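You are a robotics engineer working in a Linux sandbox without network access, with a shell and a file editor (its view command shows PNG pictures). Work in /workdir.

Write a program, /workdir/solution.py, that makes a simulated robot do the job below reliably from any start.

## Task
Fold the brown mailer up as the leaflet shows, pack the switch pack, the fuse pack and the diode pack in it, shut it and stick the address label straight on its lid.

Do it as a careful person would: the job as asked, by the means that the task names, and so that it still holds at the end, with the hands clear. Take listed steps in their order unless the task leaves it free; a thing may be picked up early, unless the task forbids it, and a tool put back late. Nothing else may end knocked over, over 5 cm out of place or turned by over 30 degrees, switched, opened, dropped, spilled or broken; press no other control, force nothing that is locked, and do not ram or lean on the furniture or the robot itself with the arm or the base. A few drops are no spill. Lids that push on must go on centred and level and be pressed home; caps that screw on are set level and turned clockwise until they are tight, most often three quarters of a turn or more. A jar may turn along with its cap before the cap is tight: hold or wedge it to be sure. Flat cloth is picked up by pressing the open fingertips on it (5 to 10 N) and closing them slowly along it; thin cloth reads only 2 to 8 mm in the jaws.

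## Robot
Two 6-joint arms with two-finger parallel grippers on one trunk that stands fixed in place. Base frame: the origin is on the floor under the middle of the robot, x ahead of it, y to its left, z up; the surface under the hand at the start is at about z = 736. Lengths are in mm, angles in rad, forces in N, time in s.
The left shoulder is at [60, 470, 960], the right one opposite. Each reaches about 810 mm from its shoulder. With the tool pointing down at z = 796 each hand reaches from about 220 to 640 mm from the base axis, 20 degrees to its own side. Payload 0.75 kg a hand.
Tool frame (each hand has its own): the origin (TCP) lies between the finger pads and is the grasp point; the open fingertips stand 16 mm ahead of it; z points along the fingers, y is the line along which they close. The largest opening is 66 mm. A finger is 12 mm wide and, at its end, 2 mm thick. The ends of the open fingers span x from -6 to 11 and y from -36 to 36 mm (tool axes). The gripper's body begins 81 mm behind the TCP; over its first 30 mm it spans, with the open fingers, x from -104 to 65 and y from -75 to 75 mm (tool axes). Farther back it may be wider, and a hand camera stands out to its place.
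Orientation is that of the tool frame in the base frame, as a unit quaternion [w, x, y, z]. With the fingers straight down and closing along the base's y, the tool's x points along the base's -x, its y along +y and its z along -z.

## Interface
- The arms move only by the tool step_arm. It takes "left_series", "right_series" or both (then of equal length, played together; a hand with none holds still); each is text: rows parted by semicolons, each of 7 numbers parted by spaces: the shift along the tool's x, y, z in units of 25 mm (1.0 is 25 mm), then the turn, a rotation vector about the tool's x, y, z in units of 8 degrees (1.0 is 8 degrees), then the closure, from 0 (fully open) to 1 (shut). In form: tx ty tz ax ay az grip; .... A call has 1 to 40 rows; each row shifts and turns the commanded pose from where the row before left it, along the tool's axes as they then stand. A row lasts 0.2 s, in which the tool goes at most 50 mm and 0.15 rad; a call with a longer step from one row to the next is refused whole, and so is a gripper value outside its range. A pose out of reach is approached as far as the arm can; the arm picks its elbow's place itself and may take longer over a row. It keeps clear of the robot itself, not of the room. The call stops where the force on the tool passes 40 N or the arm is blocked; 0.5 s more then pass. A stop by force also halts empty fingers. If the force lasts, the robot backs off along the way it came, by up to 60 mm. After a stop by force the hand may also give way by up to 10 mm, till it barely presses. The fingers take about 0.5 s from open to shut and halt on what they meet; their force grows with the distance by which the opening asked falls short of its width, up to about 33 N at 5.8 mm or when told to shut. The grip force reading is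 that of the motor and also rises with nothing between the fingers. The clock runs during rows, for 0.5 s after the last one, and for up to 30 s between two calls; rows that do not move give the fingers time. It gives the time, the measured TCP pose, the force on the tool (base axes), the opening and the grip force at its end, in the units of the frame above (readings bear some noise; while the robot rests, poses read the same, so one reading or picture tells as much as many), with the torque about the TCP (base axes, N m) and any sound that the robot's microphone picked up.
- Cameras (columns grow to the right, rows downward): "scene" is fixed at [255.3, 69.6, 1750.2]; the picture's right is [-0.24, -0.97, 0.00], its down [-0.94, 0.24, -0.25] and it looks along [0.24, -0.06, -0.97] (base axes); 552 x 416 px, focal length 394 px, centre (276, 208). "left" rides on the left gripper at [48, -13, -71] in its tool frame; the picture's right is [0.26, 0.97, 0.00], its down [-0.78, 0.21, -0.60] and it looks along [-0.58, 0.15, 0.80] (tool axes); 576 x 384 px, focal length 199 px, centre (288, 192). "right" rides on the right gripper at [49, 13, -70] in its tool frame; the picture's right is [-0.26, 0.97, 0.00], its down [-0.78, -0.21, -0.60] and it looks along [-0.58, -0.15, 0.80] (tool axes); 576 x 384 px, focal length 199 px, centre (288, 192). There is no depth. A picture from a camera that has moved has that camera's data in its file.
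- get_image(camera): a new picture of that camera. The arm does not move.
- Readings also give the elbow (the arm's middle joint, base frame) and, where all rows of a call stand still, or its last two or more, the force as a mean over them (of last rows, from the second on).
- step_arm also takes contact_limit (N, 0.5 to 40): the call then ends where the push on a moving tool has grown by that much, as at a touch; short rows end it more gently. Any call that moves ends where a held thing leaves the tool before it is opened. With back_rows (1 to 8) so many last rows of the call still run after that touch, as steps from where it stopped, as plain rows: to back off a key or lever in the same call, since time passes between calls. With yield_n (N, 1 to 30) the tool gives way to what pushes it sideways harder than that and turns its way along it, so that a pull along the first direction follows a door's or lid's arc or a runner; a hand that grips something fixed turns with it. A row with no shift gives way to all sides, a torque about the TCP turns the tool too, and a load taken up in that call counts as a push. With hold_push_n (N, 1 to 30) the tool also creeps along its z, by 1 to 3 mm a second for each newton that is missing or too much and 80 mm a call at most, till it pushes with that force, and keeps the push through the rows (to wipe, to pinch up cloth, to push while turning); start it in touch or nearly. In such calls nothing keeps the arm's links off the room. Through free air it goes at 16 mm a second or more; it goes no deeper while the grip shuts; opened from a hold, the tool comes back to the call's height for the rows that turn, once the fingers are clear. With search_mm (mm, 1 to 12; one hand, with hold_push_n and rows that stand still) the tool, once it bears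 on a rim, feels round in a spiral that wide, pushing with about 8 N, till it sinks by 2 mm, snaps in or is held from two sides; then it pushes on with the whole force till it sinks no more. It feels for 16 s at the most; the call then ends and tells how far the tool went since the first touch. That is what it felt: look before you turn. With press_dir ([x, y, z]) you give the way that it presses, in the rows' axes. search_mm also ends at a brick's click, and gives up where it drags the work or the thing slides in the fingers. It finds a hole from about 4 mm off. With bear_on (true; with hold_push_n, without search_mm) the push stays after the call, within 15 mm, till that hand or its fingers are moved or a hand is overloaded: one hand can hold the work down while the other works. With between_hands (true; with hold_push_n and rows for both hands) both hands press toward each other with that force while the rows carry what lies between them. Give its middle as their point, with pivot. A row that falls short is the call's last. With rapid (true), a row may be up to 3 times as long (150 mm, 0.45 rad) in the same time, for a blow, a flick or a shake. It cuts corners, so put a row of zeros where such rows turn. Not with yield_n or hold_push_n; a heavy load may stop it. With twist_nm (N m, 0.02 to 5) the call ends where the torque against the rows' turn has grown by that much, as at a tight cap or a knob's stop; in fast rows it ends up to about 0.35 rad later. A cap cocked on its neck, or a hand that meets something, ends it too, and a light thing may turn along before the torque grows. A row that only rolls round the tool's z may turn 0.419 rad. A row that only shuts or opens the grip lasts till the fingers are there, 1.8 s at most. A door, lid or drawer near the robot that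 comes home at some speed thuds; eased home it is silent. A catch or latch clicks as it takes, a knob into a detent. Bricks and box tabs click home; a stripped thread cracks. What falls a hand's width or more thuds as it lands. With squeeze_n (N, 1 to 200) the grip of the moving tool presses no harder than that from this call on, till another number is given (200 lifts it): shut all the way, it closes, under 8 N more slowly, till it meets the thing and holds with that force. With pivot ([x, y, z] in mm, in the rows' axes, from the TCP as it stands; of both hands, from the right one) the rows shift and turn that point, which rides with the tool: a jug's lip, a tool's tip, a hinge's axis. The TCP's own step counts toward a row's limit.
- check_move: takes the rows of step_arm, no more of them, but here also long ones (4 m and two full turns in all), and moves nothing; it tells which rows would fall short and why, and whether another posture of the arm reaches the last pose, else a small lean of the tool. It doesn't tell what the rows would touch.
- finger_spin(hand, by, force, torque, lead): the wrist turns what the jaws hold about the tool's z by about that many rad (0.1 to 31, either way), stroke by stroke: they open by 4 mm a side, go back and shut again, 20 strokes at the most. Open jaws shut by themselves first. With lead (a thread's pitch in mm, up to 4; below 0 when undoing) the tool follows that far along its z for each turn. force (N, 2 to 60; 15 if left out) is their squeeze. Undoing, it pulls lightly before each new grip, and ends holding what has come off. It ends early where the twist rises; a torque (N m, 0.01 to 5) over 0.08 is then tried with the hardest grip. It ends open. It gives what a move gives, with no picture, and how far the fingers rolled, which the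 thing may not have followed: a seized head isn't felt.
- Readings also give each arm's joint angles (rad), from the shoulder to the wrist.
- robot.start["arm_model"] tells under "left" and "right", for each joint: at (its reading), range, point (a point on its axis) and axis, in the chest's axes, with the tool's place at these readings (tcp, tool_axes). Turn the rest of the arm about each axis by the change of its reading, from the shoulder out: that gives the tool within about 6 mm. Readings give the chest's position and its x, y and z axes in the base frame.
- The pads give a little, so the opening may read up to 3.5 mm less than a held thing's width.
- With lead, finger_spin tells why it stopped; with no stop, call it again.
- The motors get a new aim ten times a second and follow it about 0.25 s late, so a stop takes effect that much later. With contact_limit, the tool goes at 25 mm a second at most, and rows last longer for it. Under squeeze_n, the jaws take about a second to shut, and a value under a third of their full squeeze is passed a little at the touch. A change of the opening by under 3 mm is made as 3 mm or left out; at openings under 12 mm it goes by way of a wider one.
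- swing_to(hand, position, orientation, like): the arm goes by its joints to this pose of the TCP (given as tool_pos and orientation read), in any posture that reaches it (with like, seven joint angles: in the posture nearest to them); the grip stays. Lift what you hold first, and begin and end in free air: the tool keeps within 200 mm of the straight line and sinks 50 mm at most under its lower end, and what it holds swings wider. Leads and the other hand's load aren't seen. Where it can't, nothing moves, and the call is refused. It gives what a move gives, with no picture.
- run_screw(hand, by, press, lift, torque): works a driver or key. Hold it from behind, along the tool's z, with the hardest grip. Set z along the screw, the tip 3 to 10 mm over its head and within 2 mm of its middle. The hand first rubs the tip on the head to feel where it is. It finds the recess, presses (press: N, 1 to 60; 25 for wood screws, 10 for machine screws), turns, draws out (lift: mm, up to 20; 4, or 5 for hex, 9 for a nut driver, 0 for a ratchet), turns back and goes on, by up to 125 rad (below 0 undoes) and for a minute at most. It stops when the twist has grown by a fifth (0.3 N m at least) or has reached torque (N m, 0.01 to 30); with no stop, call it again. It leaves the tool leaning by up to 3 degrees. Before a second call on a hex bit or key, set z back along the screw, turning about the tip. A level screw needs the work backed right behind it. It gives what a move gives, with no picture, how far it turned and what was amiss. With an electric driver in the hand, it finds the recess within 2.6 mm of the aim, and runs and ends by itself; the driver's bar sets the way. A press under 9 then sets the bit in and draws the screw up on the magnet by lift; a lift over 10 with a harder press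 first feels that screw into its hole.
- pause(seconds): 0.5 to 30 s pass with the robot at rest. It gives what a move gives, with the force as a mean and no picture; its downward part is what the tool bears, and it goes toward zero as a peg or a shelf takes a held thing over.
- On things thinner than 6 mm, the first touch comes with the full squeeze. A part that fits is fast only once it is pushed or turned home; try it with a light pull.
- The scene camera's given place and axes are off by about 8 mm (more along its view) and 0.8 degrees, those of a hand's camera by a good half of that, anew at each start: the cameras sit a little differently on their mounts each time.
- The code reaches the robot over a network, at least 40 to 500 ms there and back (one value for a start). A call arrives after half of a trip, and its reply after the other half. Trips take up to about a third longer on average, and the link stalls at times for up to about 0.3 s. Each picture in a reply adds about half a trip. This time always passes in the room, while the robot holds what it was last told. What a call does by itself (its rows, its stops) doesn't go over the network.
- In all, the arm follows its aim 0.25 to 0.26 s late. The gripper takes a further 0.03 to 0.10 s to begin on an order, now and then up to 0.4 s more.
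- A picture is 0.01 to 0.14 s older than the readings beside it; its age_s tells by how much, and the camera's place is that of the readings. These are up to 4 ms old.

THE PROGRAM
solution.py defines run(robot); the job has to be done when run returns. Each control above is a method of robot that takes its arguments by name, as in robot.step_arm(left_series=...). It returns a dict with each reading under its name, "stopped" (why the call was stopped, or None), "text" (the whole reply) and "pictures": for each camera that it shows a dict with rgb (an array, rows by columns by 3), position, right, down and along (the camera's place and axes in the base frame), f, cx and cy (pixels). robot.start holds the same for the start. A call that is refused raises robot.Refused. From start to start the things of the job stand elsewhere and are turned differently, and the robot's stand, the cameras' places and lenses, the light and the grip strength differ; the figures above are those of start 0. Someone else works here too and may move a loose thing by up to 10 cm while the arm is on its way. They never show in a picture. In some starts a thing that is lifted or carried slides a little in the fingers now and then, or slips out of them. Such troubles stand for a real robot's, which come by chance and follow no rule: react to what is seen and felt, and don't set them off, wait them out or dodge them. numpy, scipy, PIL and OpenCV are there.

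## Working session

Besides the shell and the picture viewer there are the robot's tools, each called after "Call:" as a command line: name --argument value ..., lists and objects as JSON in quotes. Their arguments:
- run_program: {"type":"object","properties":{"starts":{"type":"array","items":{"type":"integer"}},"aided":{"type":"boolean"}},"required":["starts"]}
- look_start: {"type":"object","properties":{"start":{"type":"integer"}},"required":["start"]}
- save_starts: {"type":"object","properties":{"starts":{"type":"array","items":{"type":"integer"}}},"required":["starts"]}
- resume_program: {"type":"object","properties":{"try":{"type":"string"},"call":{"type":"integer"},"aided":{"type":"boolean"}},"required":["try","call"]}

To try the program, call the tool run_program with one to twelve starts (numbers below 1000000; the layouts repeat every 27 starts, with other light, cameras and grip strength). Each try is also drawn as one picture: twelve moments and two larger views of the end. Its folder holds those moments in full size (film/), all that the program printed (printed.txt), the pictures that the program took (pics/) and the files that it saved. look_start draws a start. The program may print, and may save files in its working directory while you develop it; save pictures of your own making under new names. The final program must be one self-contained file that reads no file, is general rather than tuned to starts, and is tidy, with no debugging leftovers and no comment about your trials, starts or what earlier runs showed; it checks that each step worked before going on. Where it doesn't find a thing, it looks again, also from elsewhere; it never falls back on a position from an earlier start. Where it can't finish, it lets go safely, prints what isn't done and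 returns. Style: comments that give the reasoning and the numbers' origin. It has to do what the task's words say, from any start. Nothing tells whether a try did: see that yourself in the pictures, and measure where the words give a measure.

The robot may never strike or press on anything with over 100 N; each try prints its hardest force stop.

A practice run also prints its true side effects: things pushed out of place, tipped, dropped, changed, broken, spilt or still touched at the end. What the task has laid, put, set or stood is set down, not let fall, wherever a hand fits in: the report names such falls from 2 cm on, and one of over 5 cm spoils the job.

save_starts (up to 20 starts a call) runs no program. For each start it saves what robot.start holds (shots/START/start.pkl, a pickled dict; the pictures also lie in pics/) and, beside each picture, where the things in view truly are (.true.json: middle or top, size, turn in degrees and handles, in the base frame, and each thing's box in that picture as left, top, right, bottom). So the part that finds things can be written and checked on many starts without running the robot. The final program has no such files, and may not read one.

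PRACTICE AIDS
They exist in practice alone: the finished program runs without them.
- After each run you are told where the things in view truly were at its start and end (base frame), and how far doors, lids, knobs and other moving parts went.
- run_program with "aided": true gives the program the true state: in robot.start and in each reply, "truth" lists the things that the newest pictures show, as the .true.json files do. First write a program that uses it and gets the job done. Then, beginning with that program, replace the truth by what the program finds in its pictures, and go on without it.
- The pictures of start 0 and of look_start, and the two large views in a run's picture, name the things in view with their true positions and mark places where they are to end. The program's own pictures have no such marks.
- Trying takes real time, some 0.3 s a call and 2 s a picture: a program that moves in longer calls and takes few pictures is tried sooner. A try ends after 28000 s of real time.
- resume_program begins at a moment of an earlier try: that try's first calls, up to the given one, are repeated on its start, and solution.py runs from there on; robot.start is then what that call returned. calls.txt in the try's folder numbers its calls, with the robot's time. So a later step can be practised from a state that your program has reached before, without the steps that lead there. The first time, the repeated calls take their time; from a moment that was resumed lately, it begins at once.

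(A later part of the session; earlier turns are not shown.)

```bash
cd /workdir/dev && python3 tr4.py 117_start44 722 746 | cut -c1-120; python3 - <<'E'
import sys; sys.path[:0]=['/workdir']
from lp import entries
for n,e in entries('117_start44').items():
    t={x['name']:x for x in e.get('truth') or []}
    if 722<=n<=748 and 'address label' in t and e['call']=='step_arm': l=t['address label']; print(n,l['centre'],l['yaw'],l.get('tilt'),end=' | ')
E
sed -n 1,140p ../src/75*
```

```text
724 M-2,2,2/-0/0 l -7,-11,129 e0,1,11 f4,16,-8 w0
725 M-2,2,2/-0/0 l -8,-14,112 e-1,-2,-6 f0,2,3 w0
726 M-2,2,2/-0/0 l -7,-13,123 e-1,-1,5 f3,13,-7 w0
727 M-2,2,2/-0/0 l -8,-14,114 e-1,-1,-5 f-3,-8,4 w0
728 M-2,2,2/-0/0 l -7,-12,127 e0,0,8 f-2,-2,-6 w0
729 M-2,2,2/-0/0 l -7,-13,113 e0,0,-6 f-2,-7,5 w0
730 M-2,2,2/-0/0 l -6,-12,123 e1,1,5 f1,-2,-7 w0
731 M-2,2,2/-0/0 l -6,-14,90 e0,-1,-5 f-4,-12,6 w0
732 M-2,2,2/-0/0 l -5,-12,105 e2,0,10 f0,0,-5 w0
733 M-2,2,2/-0/0 l -6,-12,86 e1,0,-9 f-4,-14,5 w0
734 M-2,2,2/-0/0 l -6,-10,100 e1,2,6 f5,15,-8 w0
735 M-2,2,2/-0/0 l -8,-13,82 e-1,-1,-12 f-2,-6,4 w0
736 M-2,2,2/-0/0 l -6,-10,102 e1,2,8 f4,14,-9 w0
737 M-2,2,2/-0/0 l -8,-13,87 e-1,-1,-7 f0,-2,3 w0
738 M-1,4,2/-4/0 l -8,-12,69 e-2,0,1 f-3,-12,7 w0
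739 M-1,4,2/-5/0 l -8,-12,69 e-2,0,0 f-3,-12,7 w0 r 40,19,108 e0,0,-2 f13,-3,0 w0
740 M-1,4,2/-5/0 l -8,-12,69 e-2,0,0 f-3,-11,8 w0 r 40,19,109 e0,0,-2 f11,-4,0 w0
741 M-1,4,2/-5/0 l -8,-12,69 e-2,0,0 f-4,-12,8 w0 r 41,12,73 e1,0,0 f-3,2,5 w0
742 M-1,4,2/-5/0 l -9,-12,69 e-2,0,0 f-3,-11,8 w0 r 42,12,67 e2,0,1 f-5,6,16 w0
743 M-1,4,2/-5/0 l -9,-12,69 e-2,0,0 f-3,-11,8 w0 r 42,12,68 e2,0,0 f-6,4,9 w0
744 M-2,3,2/-4/0 l -55,-65,121 e0,0,4 f3,13,-7 w14 r 42,11,68 e2,0,0 f-6,3,7 w0
745 M-2,3,2/-4/0 l -55,-65,121 e0,0,4 f3,13,-7 w14 r 42,18,110 e1,-1,-1 f2,-2,-7 w0
724 [360.0, -176.0, 856.0] -132.0 26 | 725 [358.0, -172.0, 839.0] -132.0 27 | 726 [359.0, -174.0, 850.0] -132.0 26 | 727 [359.0, -173.0, 841.0] -132.0 27 | 728 [359.0, -175.0, 854.0] -131.0 26 | 729 [359.0, -174.0, 840.0] -131.0 26 | 730 [358.0, -176.0, 851.0] -131.0 26 | 731 [357.0, -175.0, 820.0] -130.0 22 | 732 [358.0, -176.0, 832.0] -131.0 26 | 733 [358.0, -177.0, 818.0] -129.0 19 | 734 [360.0, -177.0, 828.0] -131.0 25 | 735 [358.0, -176.0, 816.0] -128.0 17 | 736 [360.0, -176.0, 829.0] -131.0 26 | 737 [358.0, -175.0, 819.0] -130.0 20 | 738 [359.0, -177.0, 809.0] -131.0 2 | 739 [358.0, -177.0, 808.0] -131.0 3 | 740 [359.0, -177.0, 808.0] -131.0 3 | 741 [359.0, -177.0, 808.0] -131.0 3 | 742 [358.0, -177.0, 808.0] -131.0 3 | 743 [358.0, -176.0, 808.0] -131.0 3 | 744 [359.0, -175.0, 803.0] -131.0 3 | 745 [359.0, -175.0, 803.0] -131.0 3 | 747 [359.0, -175.0, 803.0] -131.0 3 | # ---------------------------------------------------------------------------
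# The packs and the label
# ---------------------------------------------------------------------------
# A grip is the tool's pose in the frame of a thing, which lies in the middle
# of its top.  Grips take the place of the axes in a stroke's ways.

TRAY = Mailer().bent({name: 90 for name in NAMES if 'wall' in name or 'ear' in name})
NOWHERE = Mailer(shift(1e4 * X))  # for strokes that are not told in the mailer's frame
# The packs go in side by side, in this order, and close together, as the lid's wings need the room at both ends.
# For each: the x at which it enters, the x at which it ends, and how far above the floor it is let go.
# No finger fits between two packs, so the tips stay just above the neighbour's top.
PACK_PLACES = {'switch pack': (-32, -32, 3), 'fuse pack': (14, 2, 8), 'diode pack': (41, 37, 8)}
# Where the leaflet has the label, on the outside of the lid.
LABEL_PLACE = turn(X, 180, (0, 82, 0)) @ shift(18 * X)
LABEL_SLOPE = 13  # of the hand that takes the label; any flatter, and it would meet the table


def grips(spots, azimuths, elevations, rolls):
    ways = all_ways(spots, azimuths, elevations, rolls)
    return ways._replace(axes=placed(ways.axes, TIP, ways.spot), finger=np.where(ways.axes[:, 2, 1] > 0, -1, 1))


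def pack_grips():
    """Across the pack, leaning along it: in the box the hand has to lean away from the lid."""
    return grips([(x, 0, -7) for x in (-14, -7, 0, 7, 14)], (0, 180), (67, 71, 75, 79, 83), [0])


def any_grips():
    """Across the pack, leaning far along it or a little to its side."""
    ways = grips([(0, 0, -10)], range(0, 360, 90), (55, 65, 75, 85), range(0, 360, 90))
    return some(ways, abs(ways.axes[:, 1, 1]) > 0.95)


def label_grips():
    """On the edge that overhangs the feeder."""
    ways = grips([(x, -14, 0) for x in (-26, 0, 26)], np.arange(-150, -29, 15), [LABEL_SLOPE], (90, 270))
    return some(ways, abs(ways.spot[:, 0] + 34 * ways.axes[:, 0, 2]) < 13)


def height_of(name):
    return PACK_HEIGHT if name in PACKS else LABEL_HEIGHT


def width_of(name):
    return PACKS[name][1] if name in PACKS else 0.0


def taking(name, ways):
    """Pick a thing up.  This is told in a frame on the table under it.  The label is drawn off its feeder forward."""
    width, pose = width_of(name), shift(height_of(name) * Z)
    away = 10 * Z if name in PACKS else 14 * Z - 12 * Y

    def keys_for(shape, ways):
        around = Key(pose @ ways.axes, width + 22, shape, speed=30)
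        held = around._replace(gap=max(width - 8, 0), wait=1.4)
        clear = held._replace(tool=shift(away) @ held.tool, wait=0.0)
        return [backed_off(around, 55, 5), backed_off(around, 18, 0), around, held, clear, backed_off(clear, 0, 40)]

    return Stroke(NOWHERE, ways._replace(cost=np.zeros(len(ways.cost))), keys_for, picking=True)


def pack_place(name):
    return lying(PACK_PLACES[name][1], 4, CARD + PACK_HEIGHT, 90)


def either_way(ways):
    """Each grip twice: follow is by how much the thing is turned where it ends."""
    turns = np.repeat([0, 180], len(ways.cost))
    return some(ways, np.tile(np.arange(len(ways.cost)), 2))._replace(follow=turns, cost=np.zeros(len(turns)))


def stow_pack(name, ways, toll):
    """Lower a pack into the box and move it to its place, which pushes its neighbour along."""
    width, (entry, end, hover) = width_of(name), PACK_PLACES[name]
    walls = [f'{side} {part}' for side in SIDES for part in ('wall top', 'inner wall')]

    def keys_for(shape, ways):
        def key(x):
            # The fingers widen upward, so near a wall the hand has to lean away from it.
            lean = turn(Y, -1.5 * np.sign(x) * max(abs(x) + width / 2 - 50, 0))
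            pose = shift([x, 4, CARD + PACK_HEIGHT + hover]) @ lean @ turn(Z, 90 + ways.follow)
            return Key(pose @ ways.axes, width - 8, shape, walls, 20)

        entered, down = key(entry), key(end)
        free = down._replace(gap=width + 6, wait=0.8)
        return [backed_off(entered, 45, 45 - hover), backed_off(entered, 0, 22 - hover), entered, down, free,
                backed_off(free, 0, 20)._replace(speed=40), backed_off(free, 45, 45)._replace(gap=OPEN)]

    return Task([Stroke(TRAY, either_way(ways), keys_for, toll=toll)])


def stick_label(shape, ways, toll):
    """Lay the label on the lid, far edge first, so steeply that the lower finger clears the box.  The other
    hand presses it on, well away from the fingers that hold it.  Then these let go and slide out."""
    def keys_for(shape, ways):
        place = shape.frame['lid'] @ LABEL_PLACE @ turn(Z, ways.follow)
        down = Key(place @ shift(4 * Z) @ ways.axes @ turn(X, -14 * ways.finger, TIP), 0, shape, NAMES, 12, wait=0.4)
        free = down._replace(tool=down.tool @ shift(-7 * np.outer(ways.finger, Y)), gap=14.0)
        out = free._replace(tool=shift(-30 * unit(free.tool[:, :3, 2] * LEVEL)) @ free.tool, wait=0.0)
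        return [backed_off(down, 0, 50), backed_off(down, 0, 26), down, free, out, backed_off(out, 50, 20)]

    ways, place = either_way(ways), shape.frame['lid'] @ LABEL_PLACE
    # Upside down the label is as straight, but it is better if it reads like the print on the lid.
    ways = ways._replace(spot=apply(place @ turn(Z, ways.follow) @ ways.axes, TIP), cost=ways.follow / 60)
    spots = apply(place, [(x, y, 0) for x in (-22, 0, 22) for y in (-14, 14)])
    return Task([Stroke(shape, ways, keys_for, toll=toll), pressing(shape, spots, push=-8 * Z)], no_nearer_than(27))


def press_label(shape, pose):
    """Dab the label down all over; rubbing would drag the box along."""
    spots = apply(pose, [(x, y, 0) for x in (0, 14, 28, -14, -28) for y in (0, 16, -16)])

    def keys_for(shape, ways):
        dabs = [Key(touching(ways.axes, 1, 0, spot, -Z), 0, shape, speed=25, push=-7 * Z, wait=0.4) for spot in spots]
        hops = [key for dab in dabs for key in (backed_off(dab, 0, 8), dab, backed_off(dab, 0, 8))]
        return [backed_off(dabs[0], 20, 25), *hops, backed_off(dabs[0], 60, 10)._replace(gap=OPEN)]

    return Task([Stroke(shape, all_ways(spots[:1], ALL_ROUND[::2], (54, 68, 80), UPPER_ROLLS), keys_for)])


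def delivery(shape, name, ways, toll):
    return stow_pack(name, ways, toll) if name in PACKS else stick_label(shape, ways, toll)


def only(chosen):
    """A toll that leaves a stroke to one arm."""
    return lambda arm, ways, stations: 0 if arm is chosen else np.inf


def blocking(shape, stations, balls):
    """By station and set of balls: inf where the mailer is in their way, else 0."""
    balls = moved_balls(inverse(stations)[:, None], balls.reshape(-1, 4)).reshape(len(stations), *balls.shape)
    return np.where((shape.distance(balls[..., :3]) - balls[..., 3]).min(-1) > 20, 0, np.inf)
```

```bash
cd /workdir/dev && python3 st6.py '10[67]' | head -6; python3 - <<'E'
import sys,pickle; sys.path[:0]=['/workdir']
from lib import *
np.set_printoptions(suppress=True,linewidth=200,precision=2)
R=pickle.load(open('/tmp/settle.pkl','rb'))
for J in (0,1,2,4):
  for flip in (0,1):
    D=np.array([(p['q'][J]-p['j'][J]+p['trim'][J], c['q'][J]-c['j'][J]+c['trim'][J],p['sense'][J],k,p['n']=='left',abs(c['j'][J]-p['j'][J])>5e-4) for k,p,c in R if abs(c['c'][J]-p['c'][J])>2e-4 and (p['sense'][J]*c['sense'][J]<0)==flip])
    for nm,s in (('k1',D[:,3]==1),('k2+',D[:,3]>1)):
        d=D[s]; x,y=d[:,0]*d[:,2]*1e3,d[:,1]*d[:,2]*1e3
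        print(J,'flip',flip,nm,len(d),'moved %.2f'%d[:,5].mean(),'x %.1f±%.1f y %.1f±%.1f'%(x.mean(),x.std(),y.mean(),y.std()),'fit',np.polyfit(x,y,1))
# long sequences for joint 1
seq=[];n=0
for k,p,c in R:
    if k==1: seq=[p]
    seq.append(c)
    if k==5 and n<14: n+=1; print(p['run'],p['n'],p['q'][1:3],' '.join('%+d:%.0f/%.0f'%(s['sense'][1],(s['c'][1]-s['q'][1])*1e3,(s['j'][1]-s['q'][1])*1e3) for s in seq),'|',' '.join('%.0f/%.0f'%((s['c'][2]-s['q'][2])*1e3,(s['j'][2]-s['q'][2])*1e3) for s in seq))
E
```

```text
1 708 before [2.2 3.1 5.4] after [0.8 1.9 4.6]
2 259 before [2.1 3.3 6.6] after [0.9 2.4 5.5]
3 138 before [2.4 3.6 6.2] after [1.  2.6 5.9]
4 85 before [2.3 3.8 7.2] after [1.4 2.8 7.1]
5 62 before [2.1 3.9 7.9] after [1.4 3.5 6.2]
6 45 before [2.7 4.  7.2] after [1.6 3.4 7.7]
0 flip 0 k1 254 moved 0.88 x 3.3±2.2 y 2.5±3.0 fit [ 1.11 -1.17]
0 flip 0 k2+ 136 moved 0.81 x 5.0±5.4 y 4.4±6.0 fit [ 1.06 -0.85]
0 flip 1 k1 232 moved 0.79 x -3.0±2.2 y -1.8±2.4 fit [0.62 0.09]
0 flip 1 k2+ 122 moved 0.75 x -1.3±1.9 y -0.3±2.4 fit [0.66 0.48]
1 flip 0 k1 240 moved 0.95 x 5.0±3.4 y 2.6±3.7 fit [ 0.74 -1.13]
1 flip 0 k2+ 90 moved 0.84 x 5.0±5.3 y 2.9±5.5 fit [ 0.79 -1.06]
1 flip 1 k1 367 moved 0.92 x -5.6±4.8 y 0.2±6.8 fit [0.68 4.  ]
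1 flip 1 k2+ 408 moved 0.96 x -5.1±7.2 y 3.2±7.7 fit [0.6  6.25]
2 flip 0 k1 353 moved 0.96 x 8.9±6.0 y 5.3±7.3 fit [ 0.84 -2.15]
2 flip 0 k2+ 210 moved 0.92 x 9.6±7.2 y 6.0±7.8 fit [ 0.82 -1.83]
2 flip 1 k1 272 moved 0.94 x -8.6±6.5 y -5.4±8.0 fit [0.75 1.06]
2 flip 1 k2+ 257 moved 0.96 x -4.4±8.7 y 1.1±11.2 fit [0.88 4.92]
4 flip 0 k1 226 moved 0.96 x 7.3±4.1 y 4.0±6.0 fit [ 0.92 -2.74]
4 flip 0 k2+ 108 moved 0.90 x 8.5±5.5 y 5.1±6.3 fit [ 0.65 -0.36]
4 flip 1 k1 197 moved 0.93 x -6.9±4.8 y -3.4±6.0 fit [0.74 1.74]
4 flip 1 k2+ 230 moved 0.97 x -4.6±5.1 y 0.6±6.9 fit [0.78 4.15]
106_start32 left [1.23 0.73] +1:-5/-1 +1:-5/5 -1:-58/-1 +0:-25/-2 +1:-6/-1 +1:-6/1 | -18/10 -23/-3 -3/-5 0/11 -24/-2 -4/0
106_start32 left [1.29 0.6 ] +1:-8/15 -1:-64/4 -1:-65/4 -1:-67/-7 +1:-15/1 +1:-15/1 | -15/-31 17/-16 21/-16 21/7 1/-7 21/7
106_start32 right [0.84 1.83] +1:2/5 -1:-53/-11 +1:5/-1 +1:5/2 +0:-45/-8 +1:8/14 | -5/-0 -5/-8 12/2 -2/2 -3/0 -3/-2
106_start32 right [1.19 1.02] +1:-1/3 -1:-68/-18 +1:7/8 -1:-63/-8 +1:7/10 -1:-63/-13 | 22/13 -2/11 -7/2 -8/2 -9/-6 11/3
106_start32 right [1.23 0.41] +0:-65/14 -1:-76/11 -1:-82/-17 +1:-7/37 -1:-89/-3 +1:-21/20 | 12/-40 32/-35 32/8 8/-56 32/-31 32/-40
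106_start32 right [1.15 1.09] +1:-3/5 -1:-65/-19 +1:4/7 -1:-59/-8 +1:4/8 -1:-59/-3 | 14/-3 16/17 -8/2 -9/-11 12/-0 12/3
106_start32 right [1.03 1.24] +1:-3/4 -1:-61/-11 +1:1/12 -1:-62/-18 +1:4/8 -1:-57/-11 | 10/2 -8/-4 11/-8 15/15 -10/-6 11/-2
106_start36 left [1.11 0.86] +1:1/2 -1:-59/-12 +1:6/11 -1:-58/-13 +1:7/19 -1:-61/-4 | -15/11 -21/-1 -21/-10 5/16 -24/-22 8/-8
106_start36 right [0.87 1.73] +1:-3/-6 +1:-1/-3 +1:1/-2 +1:2/-0 +1:2/0 +1:2/2 | 0/-0 0/-1 0/-0 0/-0 0/-0 0/-0
106_start37 left [1.03 1.03] +1:-1/4 -1:-57/-8 +1:1/0 +1:1/1 +1:1/8 -1:-57/-3 | -1/-1 -1/6 -16/5 -19/5 -21/-8 -5/-5
106_start37 right [0.91 1.41] +1:-2/2 -1:-52/-5 +1:-1/0 +1:-1/3 -1:-51/-6 +1:1/6 | -13/3 -14/-2 -3/8 -18/3 -19/-1 -19/-3
106_start42 left [1.33 0.55] +1:-8/-4 +1:-7/2 +0:-64/-21 +1:3/-4 +1:5/1 +1:5/4 | 6/9 -16/-3 3/26 -28/14 -35/5 -37/-3
106_start42 left [0.99 1.05] +1:8/6 -1:-48/-7 +1:9/4 -1:-47/2 -1:-48/-5 +1:8/15 | -9/0 -9/9 -32/4 -33/-15 -8/-3 -6/-4
106_start42 left [0.98 1.1 ] +1:1/3 -1:-53/-8 +1:3/5 -1:-52/-2 +1:2/-2 +1:3/-0 | -23/1 -23/1 -23/0 -23/-14 1/12 -22/7
```

```bash
cd /workdir && cat dev/x_creep.py | cut -c1-200 | head -20; grep -n trim src/*.py | cut -c1-140; ls runs/107_start44/state_* | sort -t_ -k3 -n | head -2
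```

```text
def trial(b,part,name,length,inset,N,S,goal,depth,clear=2.5):
    rig=b.rig; arm=part.arm; Q=PANELS[name]; M=b.mailer.pose; out=rotate(M,Q.outward); w=part.stroke.ways; f=w.finger[part.way]; ax=rotate(M,hinge_axis(name))
    gap=length-inset+clear; hover=b.keys(part)[0]; o=[]; heel=fingertip(-f,gap); spot=apply(M,w.spot[part.way]+(inset-7)*Q.outward)
    def D(t,g=gap):
        phi=np.degrees(np.arctan2(length*sind(t),length*cosd(t)-inset))
        return placed(turn(ax,phi-depth*57.3/gap)@M@w.axes[part.way],fingertip(-f,g+4),spot-2*out)
    rig.move(Path(arm).wait(.4,gap=gap-8).wait(gap=gap).line(shift(7*Z)@D(0),60)); rig.settle(arm,within=1)
    def rec(full=0):
        g=arm.reading('gripper_width'); h=tipm(b,arm,-f,g); e=tipm(b,arm,f,g)
        o.append(f"s{arm.reading('grip_force'):.0f}"+(f" h{(h-Q.hinge)@Q.outward:.0f} e{(e-Q.hinge)@Q.outward-length:.0f} d{h[2]-e[2]:.1f}" if full else f" a{SPY.angles().get(name,-9):.0f}"))
    rig.move(Path(arm).line(D(0),15).wait(.6,push=-N*Z))
    spot=spot+apply(arm.tool(),heel)-apply(D(0),heel); arm.trim[:3]=0
    rig.move(Path(arm).line(D(0),15).wait(gap=20).line(D(0,gap-clear),15).wait(.6),squeeze_n=S); rec(1)
    g=arm.reading('gripper_width'); ok=1
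    for t in [7,14,28,45]:
        if t>goal or not ok: break
        rig.move(Path(arm).line(D(t,gap-clear),40,heel)); rec(); ok=arm.reading('gripper_width')>length-3
    if not ok or goal<20: rig.move(Path(arm).line(D(0,gap-clear),60,heel).wait(push=NO_PUSH).by(6*Z,20,gap=OPEN).line(hover.tool),squeeze_n=200)
    else: b.lift_off(arm,gap=OPEN)
    b.look(arm); return int(ok),'|'.join(o)
src/35_arms.py:51:        self.q, self.sense, self.trim, self.push = self.joints(), np.zeros(6), np.zeros(6), NO_PUSH
src/35_arms.py:91:                + effort / STIFFNESS + self.trim)
src/35_arms.py:230:                    arm.q, arm.trim = goal - off, np.clip(arm.trim + off / 2, -0.02, 0.02)
src/60_bench.py:74:                arm.trim = np.zeros(6)  # it belonged to the old posture
src/65_handling.py:80:            arm.trim[:3] = 0
runs/107_start44/state_51.gz
runs/107_start44/state_64.gz
```

```bash
cd /workdir && python3 - <<'E'
import sys,pickle; sys.path[:0]=['/workdir']
from lib import *
R=pickle.load(open('/tmp/settle.pkl','rb'))
Q={n:[p['q'].round(3).tolist() for k,p,c in R if k==4 and p['n']==n and apply(forward(SHOULDER[n],p['q']),TIP)[2]>790] for n in('left','right')}
print({n:len(v) for n,v in Q.items()})
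open('dev/x_settle.py','w').write('Q='+repr(Q)+'''
def settle(rig,arm,gb,gd,rows):
    bias,ease,o=arm.trim.copy(),np.zeros(6),[]
    for _ in range(7):
        goal,now=arm.q,arm.joints(); e=norm(apply(arm.tool(now),TIP)-apply(arm.tool(goal),TIP)); o.append(e)
        if e<2 or _==6: break
        off=(goal-now)*(abs(goal-now)>[0.0012,0.0012,0.0015,0.004,0.003,0.01])
        bias,ease=bias+gb*off,ease+gd*off*arm.sense
        arm.q,arm.trim=goal-off,np.clip(bias+ease*np.clip(arm.sense+off/0.001,-1,1),-.02,.02)
        c=arm.command(Row(goal,arm.gap,NO_PUSH))
        rig.play([[(p if a is arm else a.sent,a.gap) for a in rig.arms] for p in between(arm.sent,c,np.array(rows+[1.]),TIP)])
    return o
def main(robot):
    b=begin(robot,Job); rig=b.rig
    V=[(.5,0,[1.]),(.25,.3,[1.]),(.3,.25,[.6,.8,.9,1.]),(.5,0,[.2,.4,.6,.8,1.])]; res=[]
    for arm in rig.arms:
        other=rig.other(arm); qs=[q for q in np.array(Q[arm.name]) if b.clearance(arm,q[None],0,other.balls(other.q,other.gap)).min()>25][:14]
        for q in qs:
            r=[]
            for v in V:
                b.travel({arm:(q-[0.03,.08,0.02,0,0.03,0],0)}); b.travel({arm:(q,0)}); r.append(settle(rig,arm,*v))
            res.append(r); log(arm.name[0],*['|'+' '.join(f'{e:.0f}' for e in o) for o in r])
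        b.park()
    for k in range(len(V)): log(V[k],np.mean([len(r[k])-1 for r in res]),np.sort([r[k][-1] for r in res])[-6:],np.sort([max(r[k][1:],default=0) for r in res])[-6:])
''')
E
./go.sh x_settle 107_start44/state_51 | tail -3
```

```text
{'left': 13, 'right': 11}
229 455s (0.25, 0.3, [1.0]) 0.0 [0. 0. 0. 0. 0. 0.] [0 0 0 0 0 0]
229 455s (0.3, 0.25, [0.6, 0.8, 0.9, 1.0]) 0.0 [0. 0. 0. 0. 0. 0.] [0 0 0 0 0 0]
229 455s (0.5, 0, [0.2, 0.4, 0.6, 0.8, 1.0]) 0.0 [0. 0. 0. 0. 0. 0.] [0 0 0 0 0 0]
```

Call:
resume_program --try "107_start44" --call 51

```text
start 44: the program crashed; ended at 643 s after 299 calls; force stops 0; side effects: none; picture: runs/119_start44/film.png
truly, at the start (base frame, mm): brown mailer middle [391.0, -250.0, 741.0], turned -43.0 degrees; switch pack middle [385.0, 54.0, 747.0], turned -99.0 degrees; brown mailer inside top [393.0, -247.0, 742.0], turned -43.0 degrees; fuse pack middle [395.0, 162.0, 747.0], turned -154.0 degrees; diode pack middle [508.0, 96.0, 747.0], turned -83.0 degrees; address label middle [587.0, 139.0, 815.0], turned -124.0 degrees; brown mailer back wall middle [447.0, -188.0, 741.0], turned to -0.0 degrees (shut 90.0, open 0.0); brown mailer front wall middle [335.0, -311.0, 741.0], turned to 0.0 degrees (shut 90.0, open 0.0); brown mailer left outer wall middle [306.0, -172.0, 741.0], turned to -0.0 degrees (shut 90.0, open 0.0); brown mailer right outer wall middle [475.0, -327.0, 741.0], turned to -0.0 degrees (shut 90.0, open 0.0); brown mailer left back ear middle [370.0, -120.0, 741.0], turned to 0.0 degrees (shut 90.0, open 0.0); brown mailer right back ear middle [521.0, -259.0, 741.0], turned to 0.0 degrees (shut 90.0, open 0.0); brown mailer left front ear middle [260.0, -240.0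, 741.0], turned to -0.0 degrees (shut 90.0, open 0.0); brown mailer right front ear middle [411.0, -379.0, 741.0], turned to -0.0 degrees (shut 90.0, open 0.0); brown mailer left wall top middle [280.0, -148.0, 741.0], turned to -0.0 degrees (shut 90.0, open 0.0); brown mailer right wall top middle [501.0, -351.0, 741.0], turned to -0.0 degrees (shut 90.0, open 0.0)
truly, at the end (base frame, mm): brown mailer middle [391.0, -250.0, 741.0], turned -43.0 degrees; switch pack middle [385.0, 54.0, 747.0], turned -99.0 degrees; brown mailer inside top [393.0, -247.0, 742.0], turned -43.0 degrees; fuse pack middle [395.0, 162.0, 747.0], turned -154.0 degrees; diode pack middle [508.0, 96.0, 747.0], turned -83.0 degrees; address label middle [587.0, 139.0, 815.0], turned -124.0 degrees; thumb screw middle [457.0, -647.0, 798.0], turned -95.0 degrees; case cover middle [463.0, -750.0, 799.0], turned -95.0 degrees; thumb screw middle [446.0, -788.0, 798.0], turned -95.0 degrees; torch body middle [463.0, -750.0, 776.0], turned -95.0 degrees; grip clip middle [514.0, -718.0, 783.0], turned -95.0 degrees; brown mailer right front ear middle [411.0, -379.0, 741.0], turned to -0.0 degrees (shut 90.0, open 0.0); scrap tray middle [308.0, -934.0, 752.0], turned -95.0 degrees; brown mailer front wall middle [335.0, -311.0, 741.0], turned to 0.0 degrees (shut 90.0, open 0.0)
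truly, parts that move: brown mailer back wall turns from 90 (shut) to 0 (open) degrees: -0 at the start, -0 to -0 on the way, -0 at the end; brown mailer front wall turns from 90 (shut) to 0 (open) degrees: 0 at the start, 0 to 0 on the way, 0 at the end; brown mailer left outer wall turns from 90 (shut) to 0 (open) degrees: -0 at the start, -0 to -0 on the way, -0 at the end; brown mailer right outer wall turns from 90 (shut) to 0 (open) degrees: -0 at the start, -0 to -0 on the way, -0 at the end; brown mailer left back ear turns from 90 (shut) to 0 (open) degrees: 0 at the start, 0 to 0 on the way, 0 at the end; brown mailer right back ear turns from 90 (shut) to 0 (open) degrees: 0 at the start, 0 to 0 on the way, 0 at the end; brown mailer left front ear turns from 90 (shut) to 0 (open) degrees: -0 at the start, -0 to -0 on the way, -0 at the end; brown mailer right front ear turns from 90 (shut) to 0 (open) degrees: -0 at the start, -0 to -0 on the way, -0 at the end
test
```

```bash
cd /workdir && cut -d' ' -f3- runs/119*/log.txt
```

```text
l |4 1 |1 |4 2 3 1 |4 6 3 1
l |3 1 |2 7 7 0 |2 1 |2
l |2 1 |3 4 2 1 |6 5 3 4 3 3 5 |3 2
l |4 2 |3 4 2 |3 1 |3 1
l |2 |1 |6 1 |3 2 0
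l |3 2 2 2 |2 3 2 2 |2 1 |2 3 2
l |1 |2 |2 |3 1
l |4 2 3 2 1 |3 2 |2 3 1 |2
l |3 2 |1 |2 2 |4 1
l |2 2 |3 2 2 |5 1 |3 2 1
l |3 1 |2 |3 1 |2
l |2 1 |2 |1 |1
l |1 |3 2 |1 |3 2
r |8 9 4 1 |6 7 4 2 |7 2 4 3 1 |3 0
r |2 0 |1 |2 |3 1
r |4 1 |4 2 3 4 5 1 |1 |3 2 3 3 1
r |2 |2 |2 |1
r |2 2 |3 1 |3 2 2 1 |2 1
r |2 |4 2 |1 |2 2
r |7 1 |5 3 1 |4 4 3 0 |5 6 1
r |5 3 1 |5 3 2 |4 4 3 2 1 |3 2 2 1
r |3 1 |4 5 2 |3 5 3 3 1 |2 2 1
(0.5, 0, [1.0]) 1.1363636363636365 [1.8 1.8 1.9 2.  2.  2. ] [2.  2.  2.5 3.  3.1 8.6]
(0.25, 0.3, [1.0]) 1.4090909090909092 [1.8 1.8 1.9 1.9 1.9 2. ] [4.1 4.2 4.5 4.6 7.2 7.3]
(0.3, 0.25, [0.6, 0.8, 0.9, 1.0]) 1.6363636363636365 [1.4 1.6 1.7 1.8 1.8 4.6] [3.2 3.8 4.  4.2 5.2 5.4]
(0.5, 0, [0.2, 0.4, 0.6, 0.8, 1.0]) 1.3181818181818181 [1.6 1.7 1.9 2.  2.  2. ] [2.4 2.5 2.6 3.  5.9 6.1]
```

```bash
cd /workdir/dev && python3 st6.py '117' >/dev/null 2>&1; python3 - <<'E'
import sys,pickle,gzip,glob; sys.path[:0]=['/workdir']
from lib import *
np.set_printoptions(suppress=True,linewidth=200,precision=2)
R=pickle.load(open('/tmp/settle.pkl','rb'))
for k,p,c in R:
    if k==1: seq=[p]
    seq.append(c)
    if k==6: print(p['run'],p['n'],p['q'][1:3],' '.join('%+d:%.0f/%.0f'%(s['sense'][1],(s['c'][1]-s['q'][1])*1e3,(s['j'][1]-s['q'][1])*1e3) for s in seq),'|',' '.join('%.0f/%.0f'%((s['c'][2]-s['q'][2])*1e3,(s['j'][2]-s['q'][2])*1e3) for s in seq))
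for d in sorted(glob.glob('/workdir/runs/107*')):
    F=sorted(glob.glob(d+'/state_*'),key=lambda f:int(f.split('_')[-1][:-3]))
    print(d[-7:],*[' '.join('%5.2f'%v for v in a['habits'][:,1:3].T.ravel())+' |' for f in (F[0],F[-1]) for a in pickle.load(gzip.open(f))['arms']])
E
```

```text
117_start44 left [1.19 0.86] +1:-2/9 -1:-65/-19 +1:4/5 -1:-58/-6 +1:4/12 -1:-61/-6 +1:1/13 | -11/-5 6/13 -15/9 -20/-3 -4/-5 -1/-4 1/-4
117_start44 left [1.03 1.12] -1:-66/-16 +1:0/7 -1:-62/-10 +1:2/5 -1:-59/-15 +1:6/7 -1:-56/-7 | 4/0 4/1 4/6 -16/8 -19/1 -19/2 -21/-1
117_start44 left [1.08 1.11] +1:3/5 -1:-59/-19 +1:9/18 -1:-59/-5 +1:3/22 -1:-67/-11 +1:-3/10 | -20/5 -23/5 -25/-9 -4/-5 -2/-7 2/-3 3/-1
start28 -0.11 -0.05  0.37 -0.25 | -0.06  0.24  0.16  0.10 | -0.11  0.03  0.38 -0.21 | -0.20  0.22  0.12  0.15 |
start29 -0.07  0.09 -0.12 -0.07 | -0.15  0.09  0.47  0.06 | -0.34  0.25  0.45 -0.31 | -0.21  0.22  0.27 -0.06 |
start30  0.02 -0.02 -0.19  0.24 | -0.23  0.39  0.11  0.23 | -0.07 -0.03  1.06 -0.07 | -0.25  0.40 -0.78  0.13 |
start36 -0.03  0.04 -0.27  0.02 |  0.16  0.24 -0.42  0.20 | -0.24  0.16  0.24 -0.24 |  0.03  0.21 -0.11 -0.21 |
start39 -0.13  0.26 -0.02  0.01 | -0.31  0.29  0.57  0.22 | -0.74  0.16  1.96 -0.82 | -0.03  0.19  0.23 -0.05 |
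start40 -0.15  0.21  0.15  0.16 | -0.08  0.20 -0.04 -0.26 | -0.01  0.37  0.04 -0.23 | -0.32  0.28  1.17 -0.22 |
start41 -0.10  0.03 -0.05  0.14 | -0.23  0.15  0.41  0.02 | -0.00  0.17 -0.66  0.32 | -0.03  0.20  0.35  0.12 |
start43 -0.11  0.10 -0.03 -0.11 | -0.17  0.18  0.39  0.23 | -0.69  0.17  1.86 -0.19 | -0.43  0.10  0.69 -0.50 |
start44 -0.12  0.05  0.03 -0.02 | -0.07  0.14  0.23  0.12 | -0.58  0.44  0.85  0.07 |  0.39  0.19 -0.12  0.15 |
start45 -0.08  0.03  0.09 -0.05 | -0.23  0.26  0.09  0.15 | -0.13  0.12  1.08 -0.08 | -0.58  0.29  0.54  0.33 |
start49 -0.07  0.28 -0.11  0.27 | -0.14  0.23  0.20 -0.01 | -0.36  0.24  0.52 -0.66 | -0.33  0.15 -0.18 -0.06 |
start50 -0.19 -0.03  0.27 -0.15 | -0.04  0.24 -0.09  0.10 | -0.13 -0.00  1.19 -0.85 |  0.48 -0.04 -1.04 -0.08 |
```

```bash
cd /workdir && python3 - <<'E'
exec(open('dev/ed.py').read())
sub('35','''        for _ in range(6):
            paths = []
            for arm in arms:
''','''        # An error is put down partly to a bias and partly to the friction, of which a short jerk meets less.
        trims = {arm: (arm.trim.copy(), -0.15 * arm.friction) for arm in arms}
        for to_bias, to_friction in [(0.5, 0)] + 5 * [(0.3, 0.3)]:
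            paths = []
            for arm, (bias, friction) in trims.items():
''')
sub('35','''                    arm.q, arm.trim = goal - off, np.clip(arm.trim + off / 2, -0.02, 0.02)
''','''                    bias += to_bias * off
                    friction += to_friction * off * arm.sense
                    arm.trim = np.where(off, np.clip(bias + friction * np.sign(off), -0.02, 0.02), arm.trim)
                    arm.q = goal - off
''')
E
python3 build.py; cd dev; cat > lab2.py <<'E'
import sys,glob; sys.path[:0]=['/workdir']
from lib import *; from lp import entries
for d in sum([sorted(glob.glob(f'/workdir/runs/{a}*')) for a in sys.argv[1:]],[]):
    o=[];last=None
    for n,e in entries(d.split('/')[-1]).items():
        t={x['name']:x for x in e.get('truth') or []}
        if 'address label' in t and 'brown mailer' in t and e['call']=='step_arm':
            m,l=t['brown mailer'],t['address label']; P=e['mailer'][0]; p=apply(inverse(P),l['centre'])
            if norm(p[:2])<80:
                s=f"{p[2]:.0f}:{wrap(l['yaw']-yaw_of(P),180):.0f}/{l.get('tilt',0)} M{wrap(m['yaw']-yaw_of(P)):.0f}"
                if s!=last: o.append(s)
                last=s
    print(d[-11:],*o,sep='|')
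E
python3 lab2.py '10[67]' 118
```

```text
Traceback (most recent call last):
  File "/workdir/dev/lab2.py", line 8, in <module>
    m,l=t['brown mailer'],t['address label']; P=e['mailer'][0]; p=apply(inverse(P),l['centre'])
                                                ~~~~~~~~~~~^^^
TypeError: 'NoneType' object is not subscriptable
```

```bash
cd /workdir/dev && grep -n -A22 'def settle' ../src/35_arms.py | cut -c1-130; sed -i "s/and e\['call'\]=='step_arm':/and e['call']=='step_arm' and e['mailer']:/" lab2.py && python3 lab2.py '10[67]' 118 | cut -c1-260
```

```text
221:    def settle(self, *arms, within=0.8):
222-        """In free air: correct what friction has left of the last move."""
223-        # An error is put down partly to a bias and partly to the friction, of which a short jerk meets less.
224-        trims = {arm: (arm.trim.copy(), -0.15 * arm.friction) for arm in arms}
225-        for to_bias, to_friction in [(0.5, 0)] + 5 * [(0.3, 0.3)]:
226-            paths = []
227-            for arm, (bias, friction) in trims.items():
228-                goal, now = arm.q, arm.joints()
229-                if norm(apply(arm.tool(now), TIP) - apply(arm.tool(goal), TIP)) > within:
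230-                    # Joints within a count of their encoders are left alone.  About half of an error is chance.
231-                    off = (goal - now) * (abs(goal - now) > [0.0012, 0.0012, 0.0015, 0.004, 0.003, 0.01])
232-                    bias += to_bias * off
233-                    friction += to_friction * off * arm.sense
234-                    arm.trim = np.where(off, np.clip(bias + friction * np.sign(off), -0.02, 0.02), arm.trim)
235-                    arm.q = goal - off
236-                    paths.append(Path(arm).through([goal]))
237-            if not paths:
238-                return
239-            self.move(*paths)
240-
241-    def view(self, arm=None):
242-        """A new picture from an arm's camera, or from the scene camera."""
243-        name = arm.name if arm else 'scene'
106_start30
106_start32|104:-0/30 M1|104:-2/30 M1|83:-2/26 M1|71:1/6 M-2|71:1/5 M-3|71:1/5 M-4|71:1/4 M-4|70:-0/2 M-4|70:-0/1 M-4|64:1/3 M-4
106_start33|234:-6/51 M0|102:-4/27 M0|110:-1/27 M0|101:-1/28 M0|80:2/21 M0|90:0/25 M0|80:1/22 M0|81:0/24 M0|69:0/3 M-5|64:0/3 M-4
106_start36
106_start37|104:-1/31 M1|102:-2/31 M1|82:-1/25 M1|69:-2/3 M-0|69:-1/3 M-0|63:-1/3 M-0|63:0/3 M1
106_start38|64:3/3 M-1|64:4/3 M-0
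106_start42
106_start46|104:-3/28 M0|108:-1/28 M-0|105:-1/28 M-0|81:1/22 M-0|84:-0/28 M-0|82:-0/24 M-0|69:-0/3 M-1|65:-0/3 M-1
106_start47|64:-0/3 M-1|64:1/3 M-0
106_start48|105:-4/32 M-0|104:-4/32 M-0|83:-3/28 M-0|83:-2/27 M-0|70:-3/2 M-1|69:-3/3 M-1|64:-3/3 M-1|64:-1/3 M1
107_start28|251:-8/39 M-0|108:-6/28 M-0|106:-2/28 M-0|103:-2/28 M-0|80:1/23 M-0|82:-0/25 M-0|70:2/6 M-1|70:1/4 M-2|69:-1/0 M-4|68:-1/3 M-4|69:-1/3 M-4|65:-1/3 M-4
107_start29|94:-67/86 M177|111:1/26 M180
107_start30|100:-5/28 M0|99:-1/30 M0|80:1/20 M0|81:1/21 M0|81:1/22 M0|70:0/3 M-1|69:0/3 M-1|65:0/3 M-1
107_start36|63:-1/3 M0|63:-1/3 M-0|63:-0/3 M1
107_start39|101:-6/31 M1|104:1/32 M0|104:0/31 M0|83:2/26 M0|69:1/3 M-2|64:2/3 M-1
107_start40|106:-0/28 M-0|65:0/3 M0|65:1/3 M0
107_start41
107_start43|64:-1/3 M-5|64:4/3 M-0
107_start44
107_start45|65:1/3 M-0
107_start49
107_start50|103:-3/28 M0
118_start29|103:-1/27 M0|103:-3/28 M0|83:-2/25 M0|82:-2/25 M0|71:0/3 M-3|70:-2/1 M-5|69:-3/3 M-6|64:-3/3 M-6|64:2/3 M-1|64:3/3 M0
```

```bash
cd /workdir && sed -n 1,60p src/50*; grep -n -A4 'def rectangle_corners' src/*.py | cut -c1-150
```

```text
# ---------------------------------------------------------------------------
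# The other things on the table
# ---------------------------------------------------------------------------

PACKS = {'switch pack': (56.0, 40.0), 'fuse pack': (52.0, 32.0), 'diode pack': (58.0, 36.0)}
PACK_HEIGHT = 16.0
LABEL = (70.0, 46.0)
LABEL_HEIGHT = 75.5
# The label lies on its feeder's front edge; the feeder's middle is this far along the label's y.
FEEDER, FEEDER_BEHIND = (120.0, 120.0), 60.0

# How things look from above: rectangles round one middle, with colours divided by the table's.
WHITE = (1.6, 1.4, 1.25)
LOOKS = {name: [(size, colour), (np.multiply(size, (0.89, 0.74)), WHITE)] for (name, size), colour
         in zip(PACKS.items(), ((0.35, 0.6, 1.05), (1.5, 0.35, 0.27), (0.5, 0.9, 0.48)))}
LOOKS['label'] = [(LABEL, WHITE)]
ON_TABLE, ON_FEEDER, ON_CARD = (1.0, 1.0, 1.0), (0.5, 0.47, 0.45), (0.9, 0.62, 0.42)
SURE = 0.6  # a thing's picture correlates with its looks by more than this, and nothing else does


def hues(rgb, brightness):
    """Two colour ratios and the brightness, with the given weight; all are 0 on the table."""
    red, green, blue = np.moveaxis(rgb, 2, 0)
    grey = rgb.mean(2)
    return np.dstack([(red - blue) / (grey + 0.1), (2 * green - red - blue) / (grey + 0.1), brightness * (grey - 1)])


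def spot(view, name, ground, near, spread, yaws, cell):
    """Find a pack or the label by its looks on a ground of this colour; near is at the height of its top.
    Gives the correlation and the pose of its top."""
    width, brightness = (100, 3.0) if name == 'label' else (80, 0.4)

    def draw(yaw, ticks):
        local = apply(turn(Z, -yaw), np.stack(np.meshgrid(ticks, ticks, [0.0]), -1)[:, :, 0])
        rgb = np.full(local.shape, ground)
        for size, colour in LOOKS[name]:
            inside = (np.divide(size, 2) - abs(local[..., :2])).min(-1)
            rgb += (colour - rgb) * np.clip(inside / cell + 0.5, 0, 1)[..., None]
        return hues(cv2.GaussianBlur(rgb, (0, 0), 0.8), brightness)

    return best_match(view, hues(view.rgb, brightness), draw, width, np.asarray(near), spread, yaws, cell,
                      cv2.TM_CCOEFF_NORMED)


def spot_loose(view, name, table_z):
    """The same anywhere on the table.  The label's feeder faces the robot."""
    if name in PACKS:
        return spot(view, name, ON_TABLE, (480, 0, table_z + PACK_HEIGHT), 390, range(0, 180, 10), 3)
    return spot(view, name, ON_FEEDER, (560, 100, table_z + LABEL_HEIGHT), 280, range(-175, 0, 5), 3)


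def spot_closely(view, name, ground, guess, spread=25.0, turns=24):
    """The same for a thing whose pose is roughly known; it need not lie level."""
    score, view = 0.0, copy.copy(view)
    for spread, yaws, cell in ((spread, range(-turns, turns + 1, 4), 2.0), (3.0, np.arange(-4, 4.1, 0.5), 0.7)):
        eye, view.pose = view.pose, inverse(guess) @ view.pose
        score, found = spot(view, name, ground, np.zeros(3), spread, yaws, cell)
        guess, view.pose = guess @ found, eye
    return score, guess

src/50_room.py:70:def rectangle_corners(size, z=0.0):
src/50_room.py-71-    return np.array([(-1, -1, 1), (1, -1, 1), (1, 1, 1), (-1, 1, 1)]) * [size[0] / 2, size[1] / 2, z]
src/50_room.py-72-
src/50_room.py-73-
src/50_room.py-74-class Room:
```

```bash
cd /workdir && python3 - <<'E'
exec(open('dev/ed.py').read())
sub('75','''        down = Key(place @ shift(4 * Z) @ ways.axes @ turn(X, -14 * ways.finger, TIP), 0, shape, NAMES, 12, wait=0.4)
        free = down._replace(tool=down.tool @ shift(-7 * np.outer(ways.finger, Y)), gap=14.0)
        out = free._replace(tool=shift(-30 * unit(free.tool[:, :3, 2] * LEVEL)) @ free.tool, wait=0.0)
        return [backed_off(down, 0, 50), backed_off(down, 0, 26), down, free, out, backed_off(out, 50, 20)]
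''','''        tool = place @ ways.axes @ turn(X, -14 * ways.finger, TIP)
        ahead = unit(tool[:, :3, 2] * LEVEL)
        length = np.max([dot(apply(place, corner) - apply(tool, TIP), ahead) for corner in rectangle_corners(LABEL)], 0)
        # The far edge sticks where it lands.  The hand swings down about it, or it would shove the box round.
        arc = [Key(shift(length[:, None] * ((1 - cosd(slope)) * ahead + sind(slope) * Z)) @ tool, 0, shape, NAMES, 12)
               for slope in (29, 21, 13, 5)]
        free = arc[-1]._replace(tool=arc[-1].tool @ shift(-7 * np.outer(ways.finger, Y)), gap=14.0, wait=0.4)
        out = free._replace(tool=shift(-30 * ahead) @ free.tool, wait=0.0)
        return [backed_off(arc[0], 0, 32), backed_off(arc[0], 0, 12), *arc, free, out, backed_off(out, 50, 20)]
''')
sub('80','''        self.take_hold(worker)
        self.travel''','''        self.take_hold(worker)
        keys = self.keys(worker)
        rig.move(self.path(worker, keys[3:-3]))
        self.travel''')
sub('80',"self.path(worker, self.keys(worker)[3:])","self.path(worker, keys[-3:])")
E
for r in 106_start32 106_start33 107_start28 107_start43; do grep -e 'DELIVER.*label' runs/$r/log.txt | cut -c1-60; done; ./go.sh x_job 117_start44/state_713 118_start29/state_615 | tail -3
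```

```text
774 1504s DELIVER 738 label pick745l seen[11, -2]/-1 [9,-2,6
739 1525s DELIVER 699 label pick706l seen[22, 1]/1 [14,-2,64
779 1671s DELIVER 740 label pick749l seen[19, 2]/-1 [18,-4,6
674 1444s DELIVER 635 label pick642l seen[16, 0]/0 [14,4,64]
733 1528s engage R@[18,2,65] az180 el80 r135 f0
742 1558s DELIVER 713 label pick719l seen[18, 2]/-0 [-374,-31,76]/7/0 @733
743 1566s DONE 1s real
```

Call:
resume_program --try "117_start44" --call 713 --aided true

```text
start 44: the program crashed; ended at 1574 s after 40 calls; force stops 0; side effects: none; picture: runs/120_start44/film.png
truly, at the start (base frame, mm): brown mailer middle [391.0, -250.0, 741.0], turned -43.0 degrees; switch pack middle [385.0, 54.0, 747.0], turned -99.0 degrees; brown mailer inside top [393.0, -247.0, 742.0], turned -43.0 degrees; fuse pack middle [395.0, 162.0, 747.0], turned -154.0 degrees; diode pack middle [508.0, 96.0, 747.0], turned -83.0 degrees; address label middle [587.0, 139.0, 815.0], turned -124.0 degrees; brown mailer back wall middle [447.0, -188.0, 741.0], turned to -0.0 degrees (shut 90.0, open 0.0); brown mailer front wall middle [335.0, -311.0, 741.0], turned to 0.0 degrees (shut 90.0, open 0.0); brown mailer left outer wall middle [306.0, -172.0, 741.0], turned to -0.0 degrees (shut 90.0, open 0.0); brown mailer right outer wall middle [475.0, -327.0, 741.0], turned to -0.0 degrees (shut 90.0, open 0.0); brown mailer left back ear middle [370.0, -120.0, 741.0], turned to 0.0 degrees (shut 90.0, open 0.0); brown mailer right back ear middle [521.0, -259.0, 741.0], turned to 0.0 degrees (shut 90.0, open 0.0); brown mailer left front ear middle [260.0, -240.0, 741.0], turned to -0.0 degrees (shut 90.0, open 0.0); brown mailer right front ear middle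 [411.0, -379.0, 741.0], turned to -0.0 degrees (shut 90.0, open 0.0); brown mailer left wall top middle [280.0, -148.0, 741.0], turned to -0.0 degrees (shut 90.0, open 0.0); brown mailer right wall top middle [501.0, -351.0, 741.0], turned to -0.0 degrees (shut 90.0, open 0.0)
truly, at the end (base frame, mm): brown mailer middle [371.0, -166.0, 741.0], turned -136.0 degrees; address label middle [360.0, -178.0, 803.0], turned -131.0 degrees; thumb screw middle [457.0, -647.0, 798.0], turned -95.0 degrees; case cover middle [463.0, -750.0, 799.0], turned -95.0 degrees; thumb screw middle [446.0, -788.0, 798.0], turned -95.0 degrees; torch body middle [463.0, -750.0, 776.0], turned -95.0 degrees; grip clip middle [514.0, -718.0, 783.0], turned -95.0 degrees; scrap tray middle [308.0, -934.0, 752.0], turned -95.0 degrees
truly, parts that move: brown mailer back wall turns from 90 (shut) to 0 (open) degrees: -0 at the start, -0 to 91.2 on the way, 91.1 at the end; brown mailer front wall turns from 90 (shut) to 0 (open) degrees: 0 at the start, 0 to 89.4 on the way, 89.2 at the end; brown mailer left outer wall turns from 90 (shut) to 0 (open) degrees: -0 at the start, -0 to 89.6 on the way, 89.6 at the end; brown mailer right outer wall turns from 90 (shut) to 0 (open) degrees: -0 at the start, -0 to 89.6 on the way, 89.6 at the end; brown mailer left back ear turns from 90 (shut) to 0 (open) degrees: 0 at the start, 0 to 0 on the way, 0 at the end; brown mailer right back ear turns from 90 (shut) to 0 (open) degrees: 0 at the start, 0 to 0 on the way, 0 at the end; brown mailer left front ear turns from 90 (shut) to 0 (open) degrees: -0 at the start, -0 to 89.5 on the way, 89.5 at the end; brown mailer right front ear turns from 90 (shut) to 0 (open) degrees: -0 at the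 start, -0 to -0 on the way, -0 at the end
The mailer is packed, shut and labelled.
test
```

```bash
cd /workdir/dev && python3 lab2.py 120; python3 lab.py 120; python3 tr4.py 120_start44 722 740 | cut -c1-100
```

```text
120_start44|119:-2/27 M0|127:-0/27 M-0|113:-1/28 M-0|117:-0/27 M-0|93:-1/27 M-0|104:-0/27 M-0|96:-0/28 M-0|84:-0/27 M-0|71:3/6 M-2|70:-0/3 M-5|69:-0/3 M-5|70:-0/3 M-5|69:-0/3 M-5|70:-0/3 M-5|64:-0/3 M-5|64:5/3 M0
120_start44 [16.2  1.  62. ] yaw 5.0 tilt 3 est err -0.5
724 M-2,2,2/-0/0 l 0,-5,139 e1,1,10 f4,16,-8 w0
725 M-2,2,2/-0/0 l -1,-8,125 e0,-2,-4 f-1,-2,3 w0
726 M-2,2,2/-0/0 l -1,-6,129 e0,0,0 f0,7,-8 w0
727 M-2,2,2/-0/0 l -1,-8,105 e0,-2,-5 f-1,-5,5 w0
728 M-2,2,2/-0/0 l -2,-6,115 e-1,0,6 f0,3,-7 w0
729 M-2,2,2/-0/0 l -3,-6,109 e-2,0,-1 f-2,-8,6 w0
730 M-2,2,2/-0/0 l -2,-6,96 e-1,0,-1 f-3,-7,6 w0
731 M-2,2,2/-2/0 l -7,-12,71 e-1,-1,1 f-1,-6,7 w0
732 M-2,2,2/-5/0 l -8,-13,68 e-1,-1,-2 f0,-5,6 w0 r 45,18,111 e2,1,0 f-1,2,4 w0
733 M-2,2,2/-5/0 l -8,-13,68 e-1,-1,-2 f1,-4,6 w0 r 45,18,111 e1,0,0 f-2,2,5 w0
734 M-2,2,2/-5/0 l -8,-13,68 e-1,-1,-2 f0,-5,7 w0 r 41,13,73 e1,1,0 f-3,2,4 w0
735 M-2,2,2/-5/0 l -8,-13,68 e-1,-1,-2 f0,-4,6 w0 r 42,12,67 e2,1,0 f-2,4,16 w0
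736 M-2,2,2/-5/0 l -8,-13,68 e-1,-1,-2 f-2,-5,7 w0 r 42,12,67 e2,1,0 f-8,4,8 w0
737 M-3,3,2/-5/0 l -56,-62,122 e0,2,4 f4,14,-8 w14 r 42,12,67 e2,1,0 f-6,4,7 w0
738 M-3,3,2/-5/0 l -56,-62,122 e0,2,4 f3,13,-6 w14 r 47,19,112 e1,1,1 f2,-2,-9 w0
740 M-3,3,2/-5/0 r 14,-3,108 e0,0,-2 f14,0,-1 w0
```

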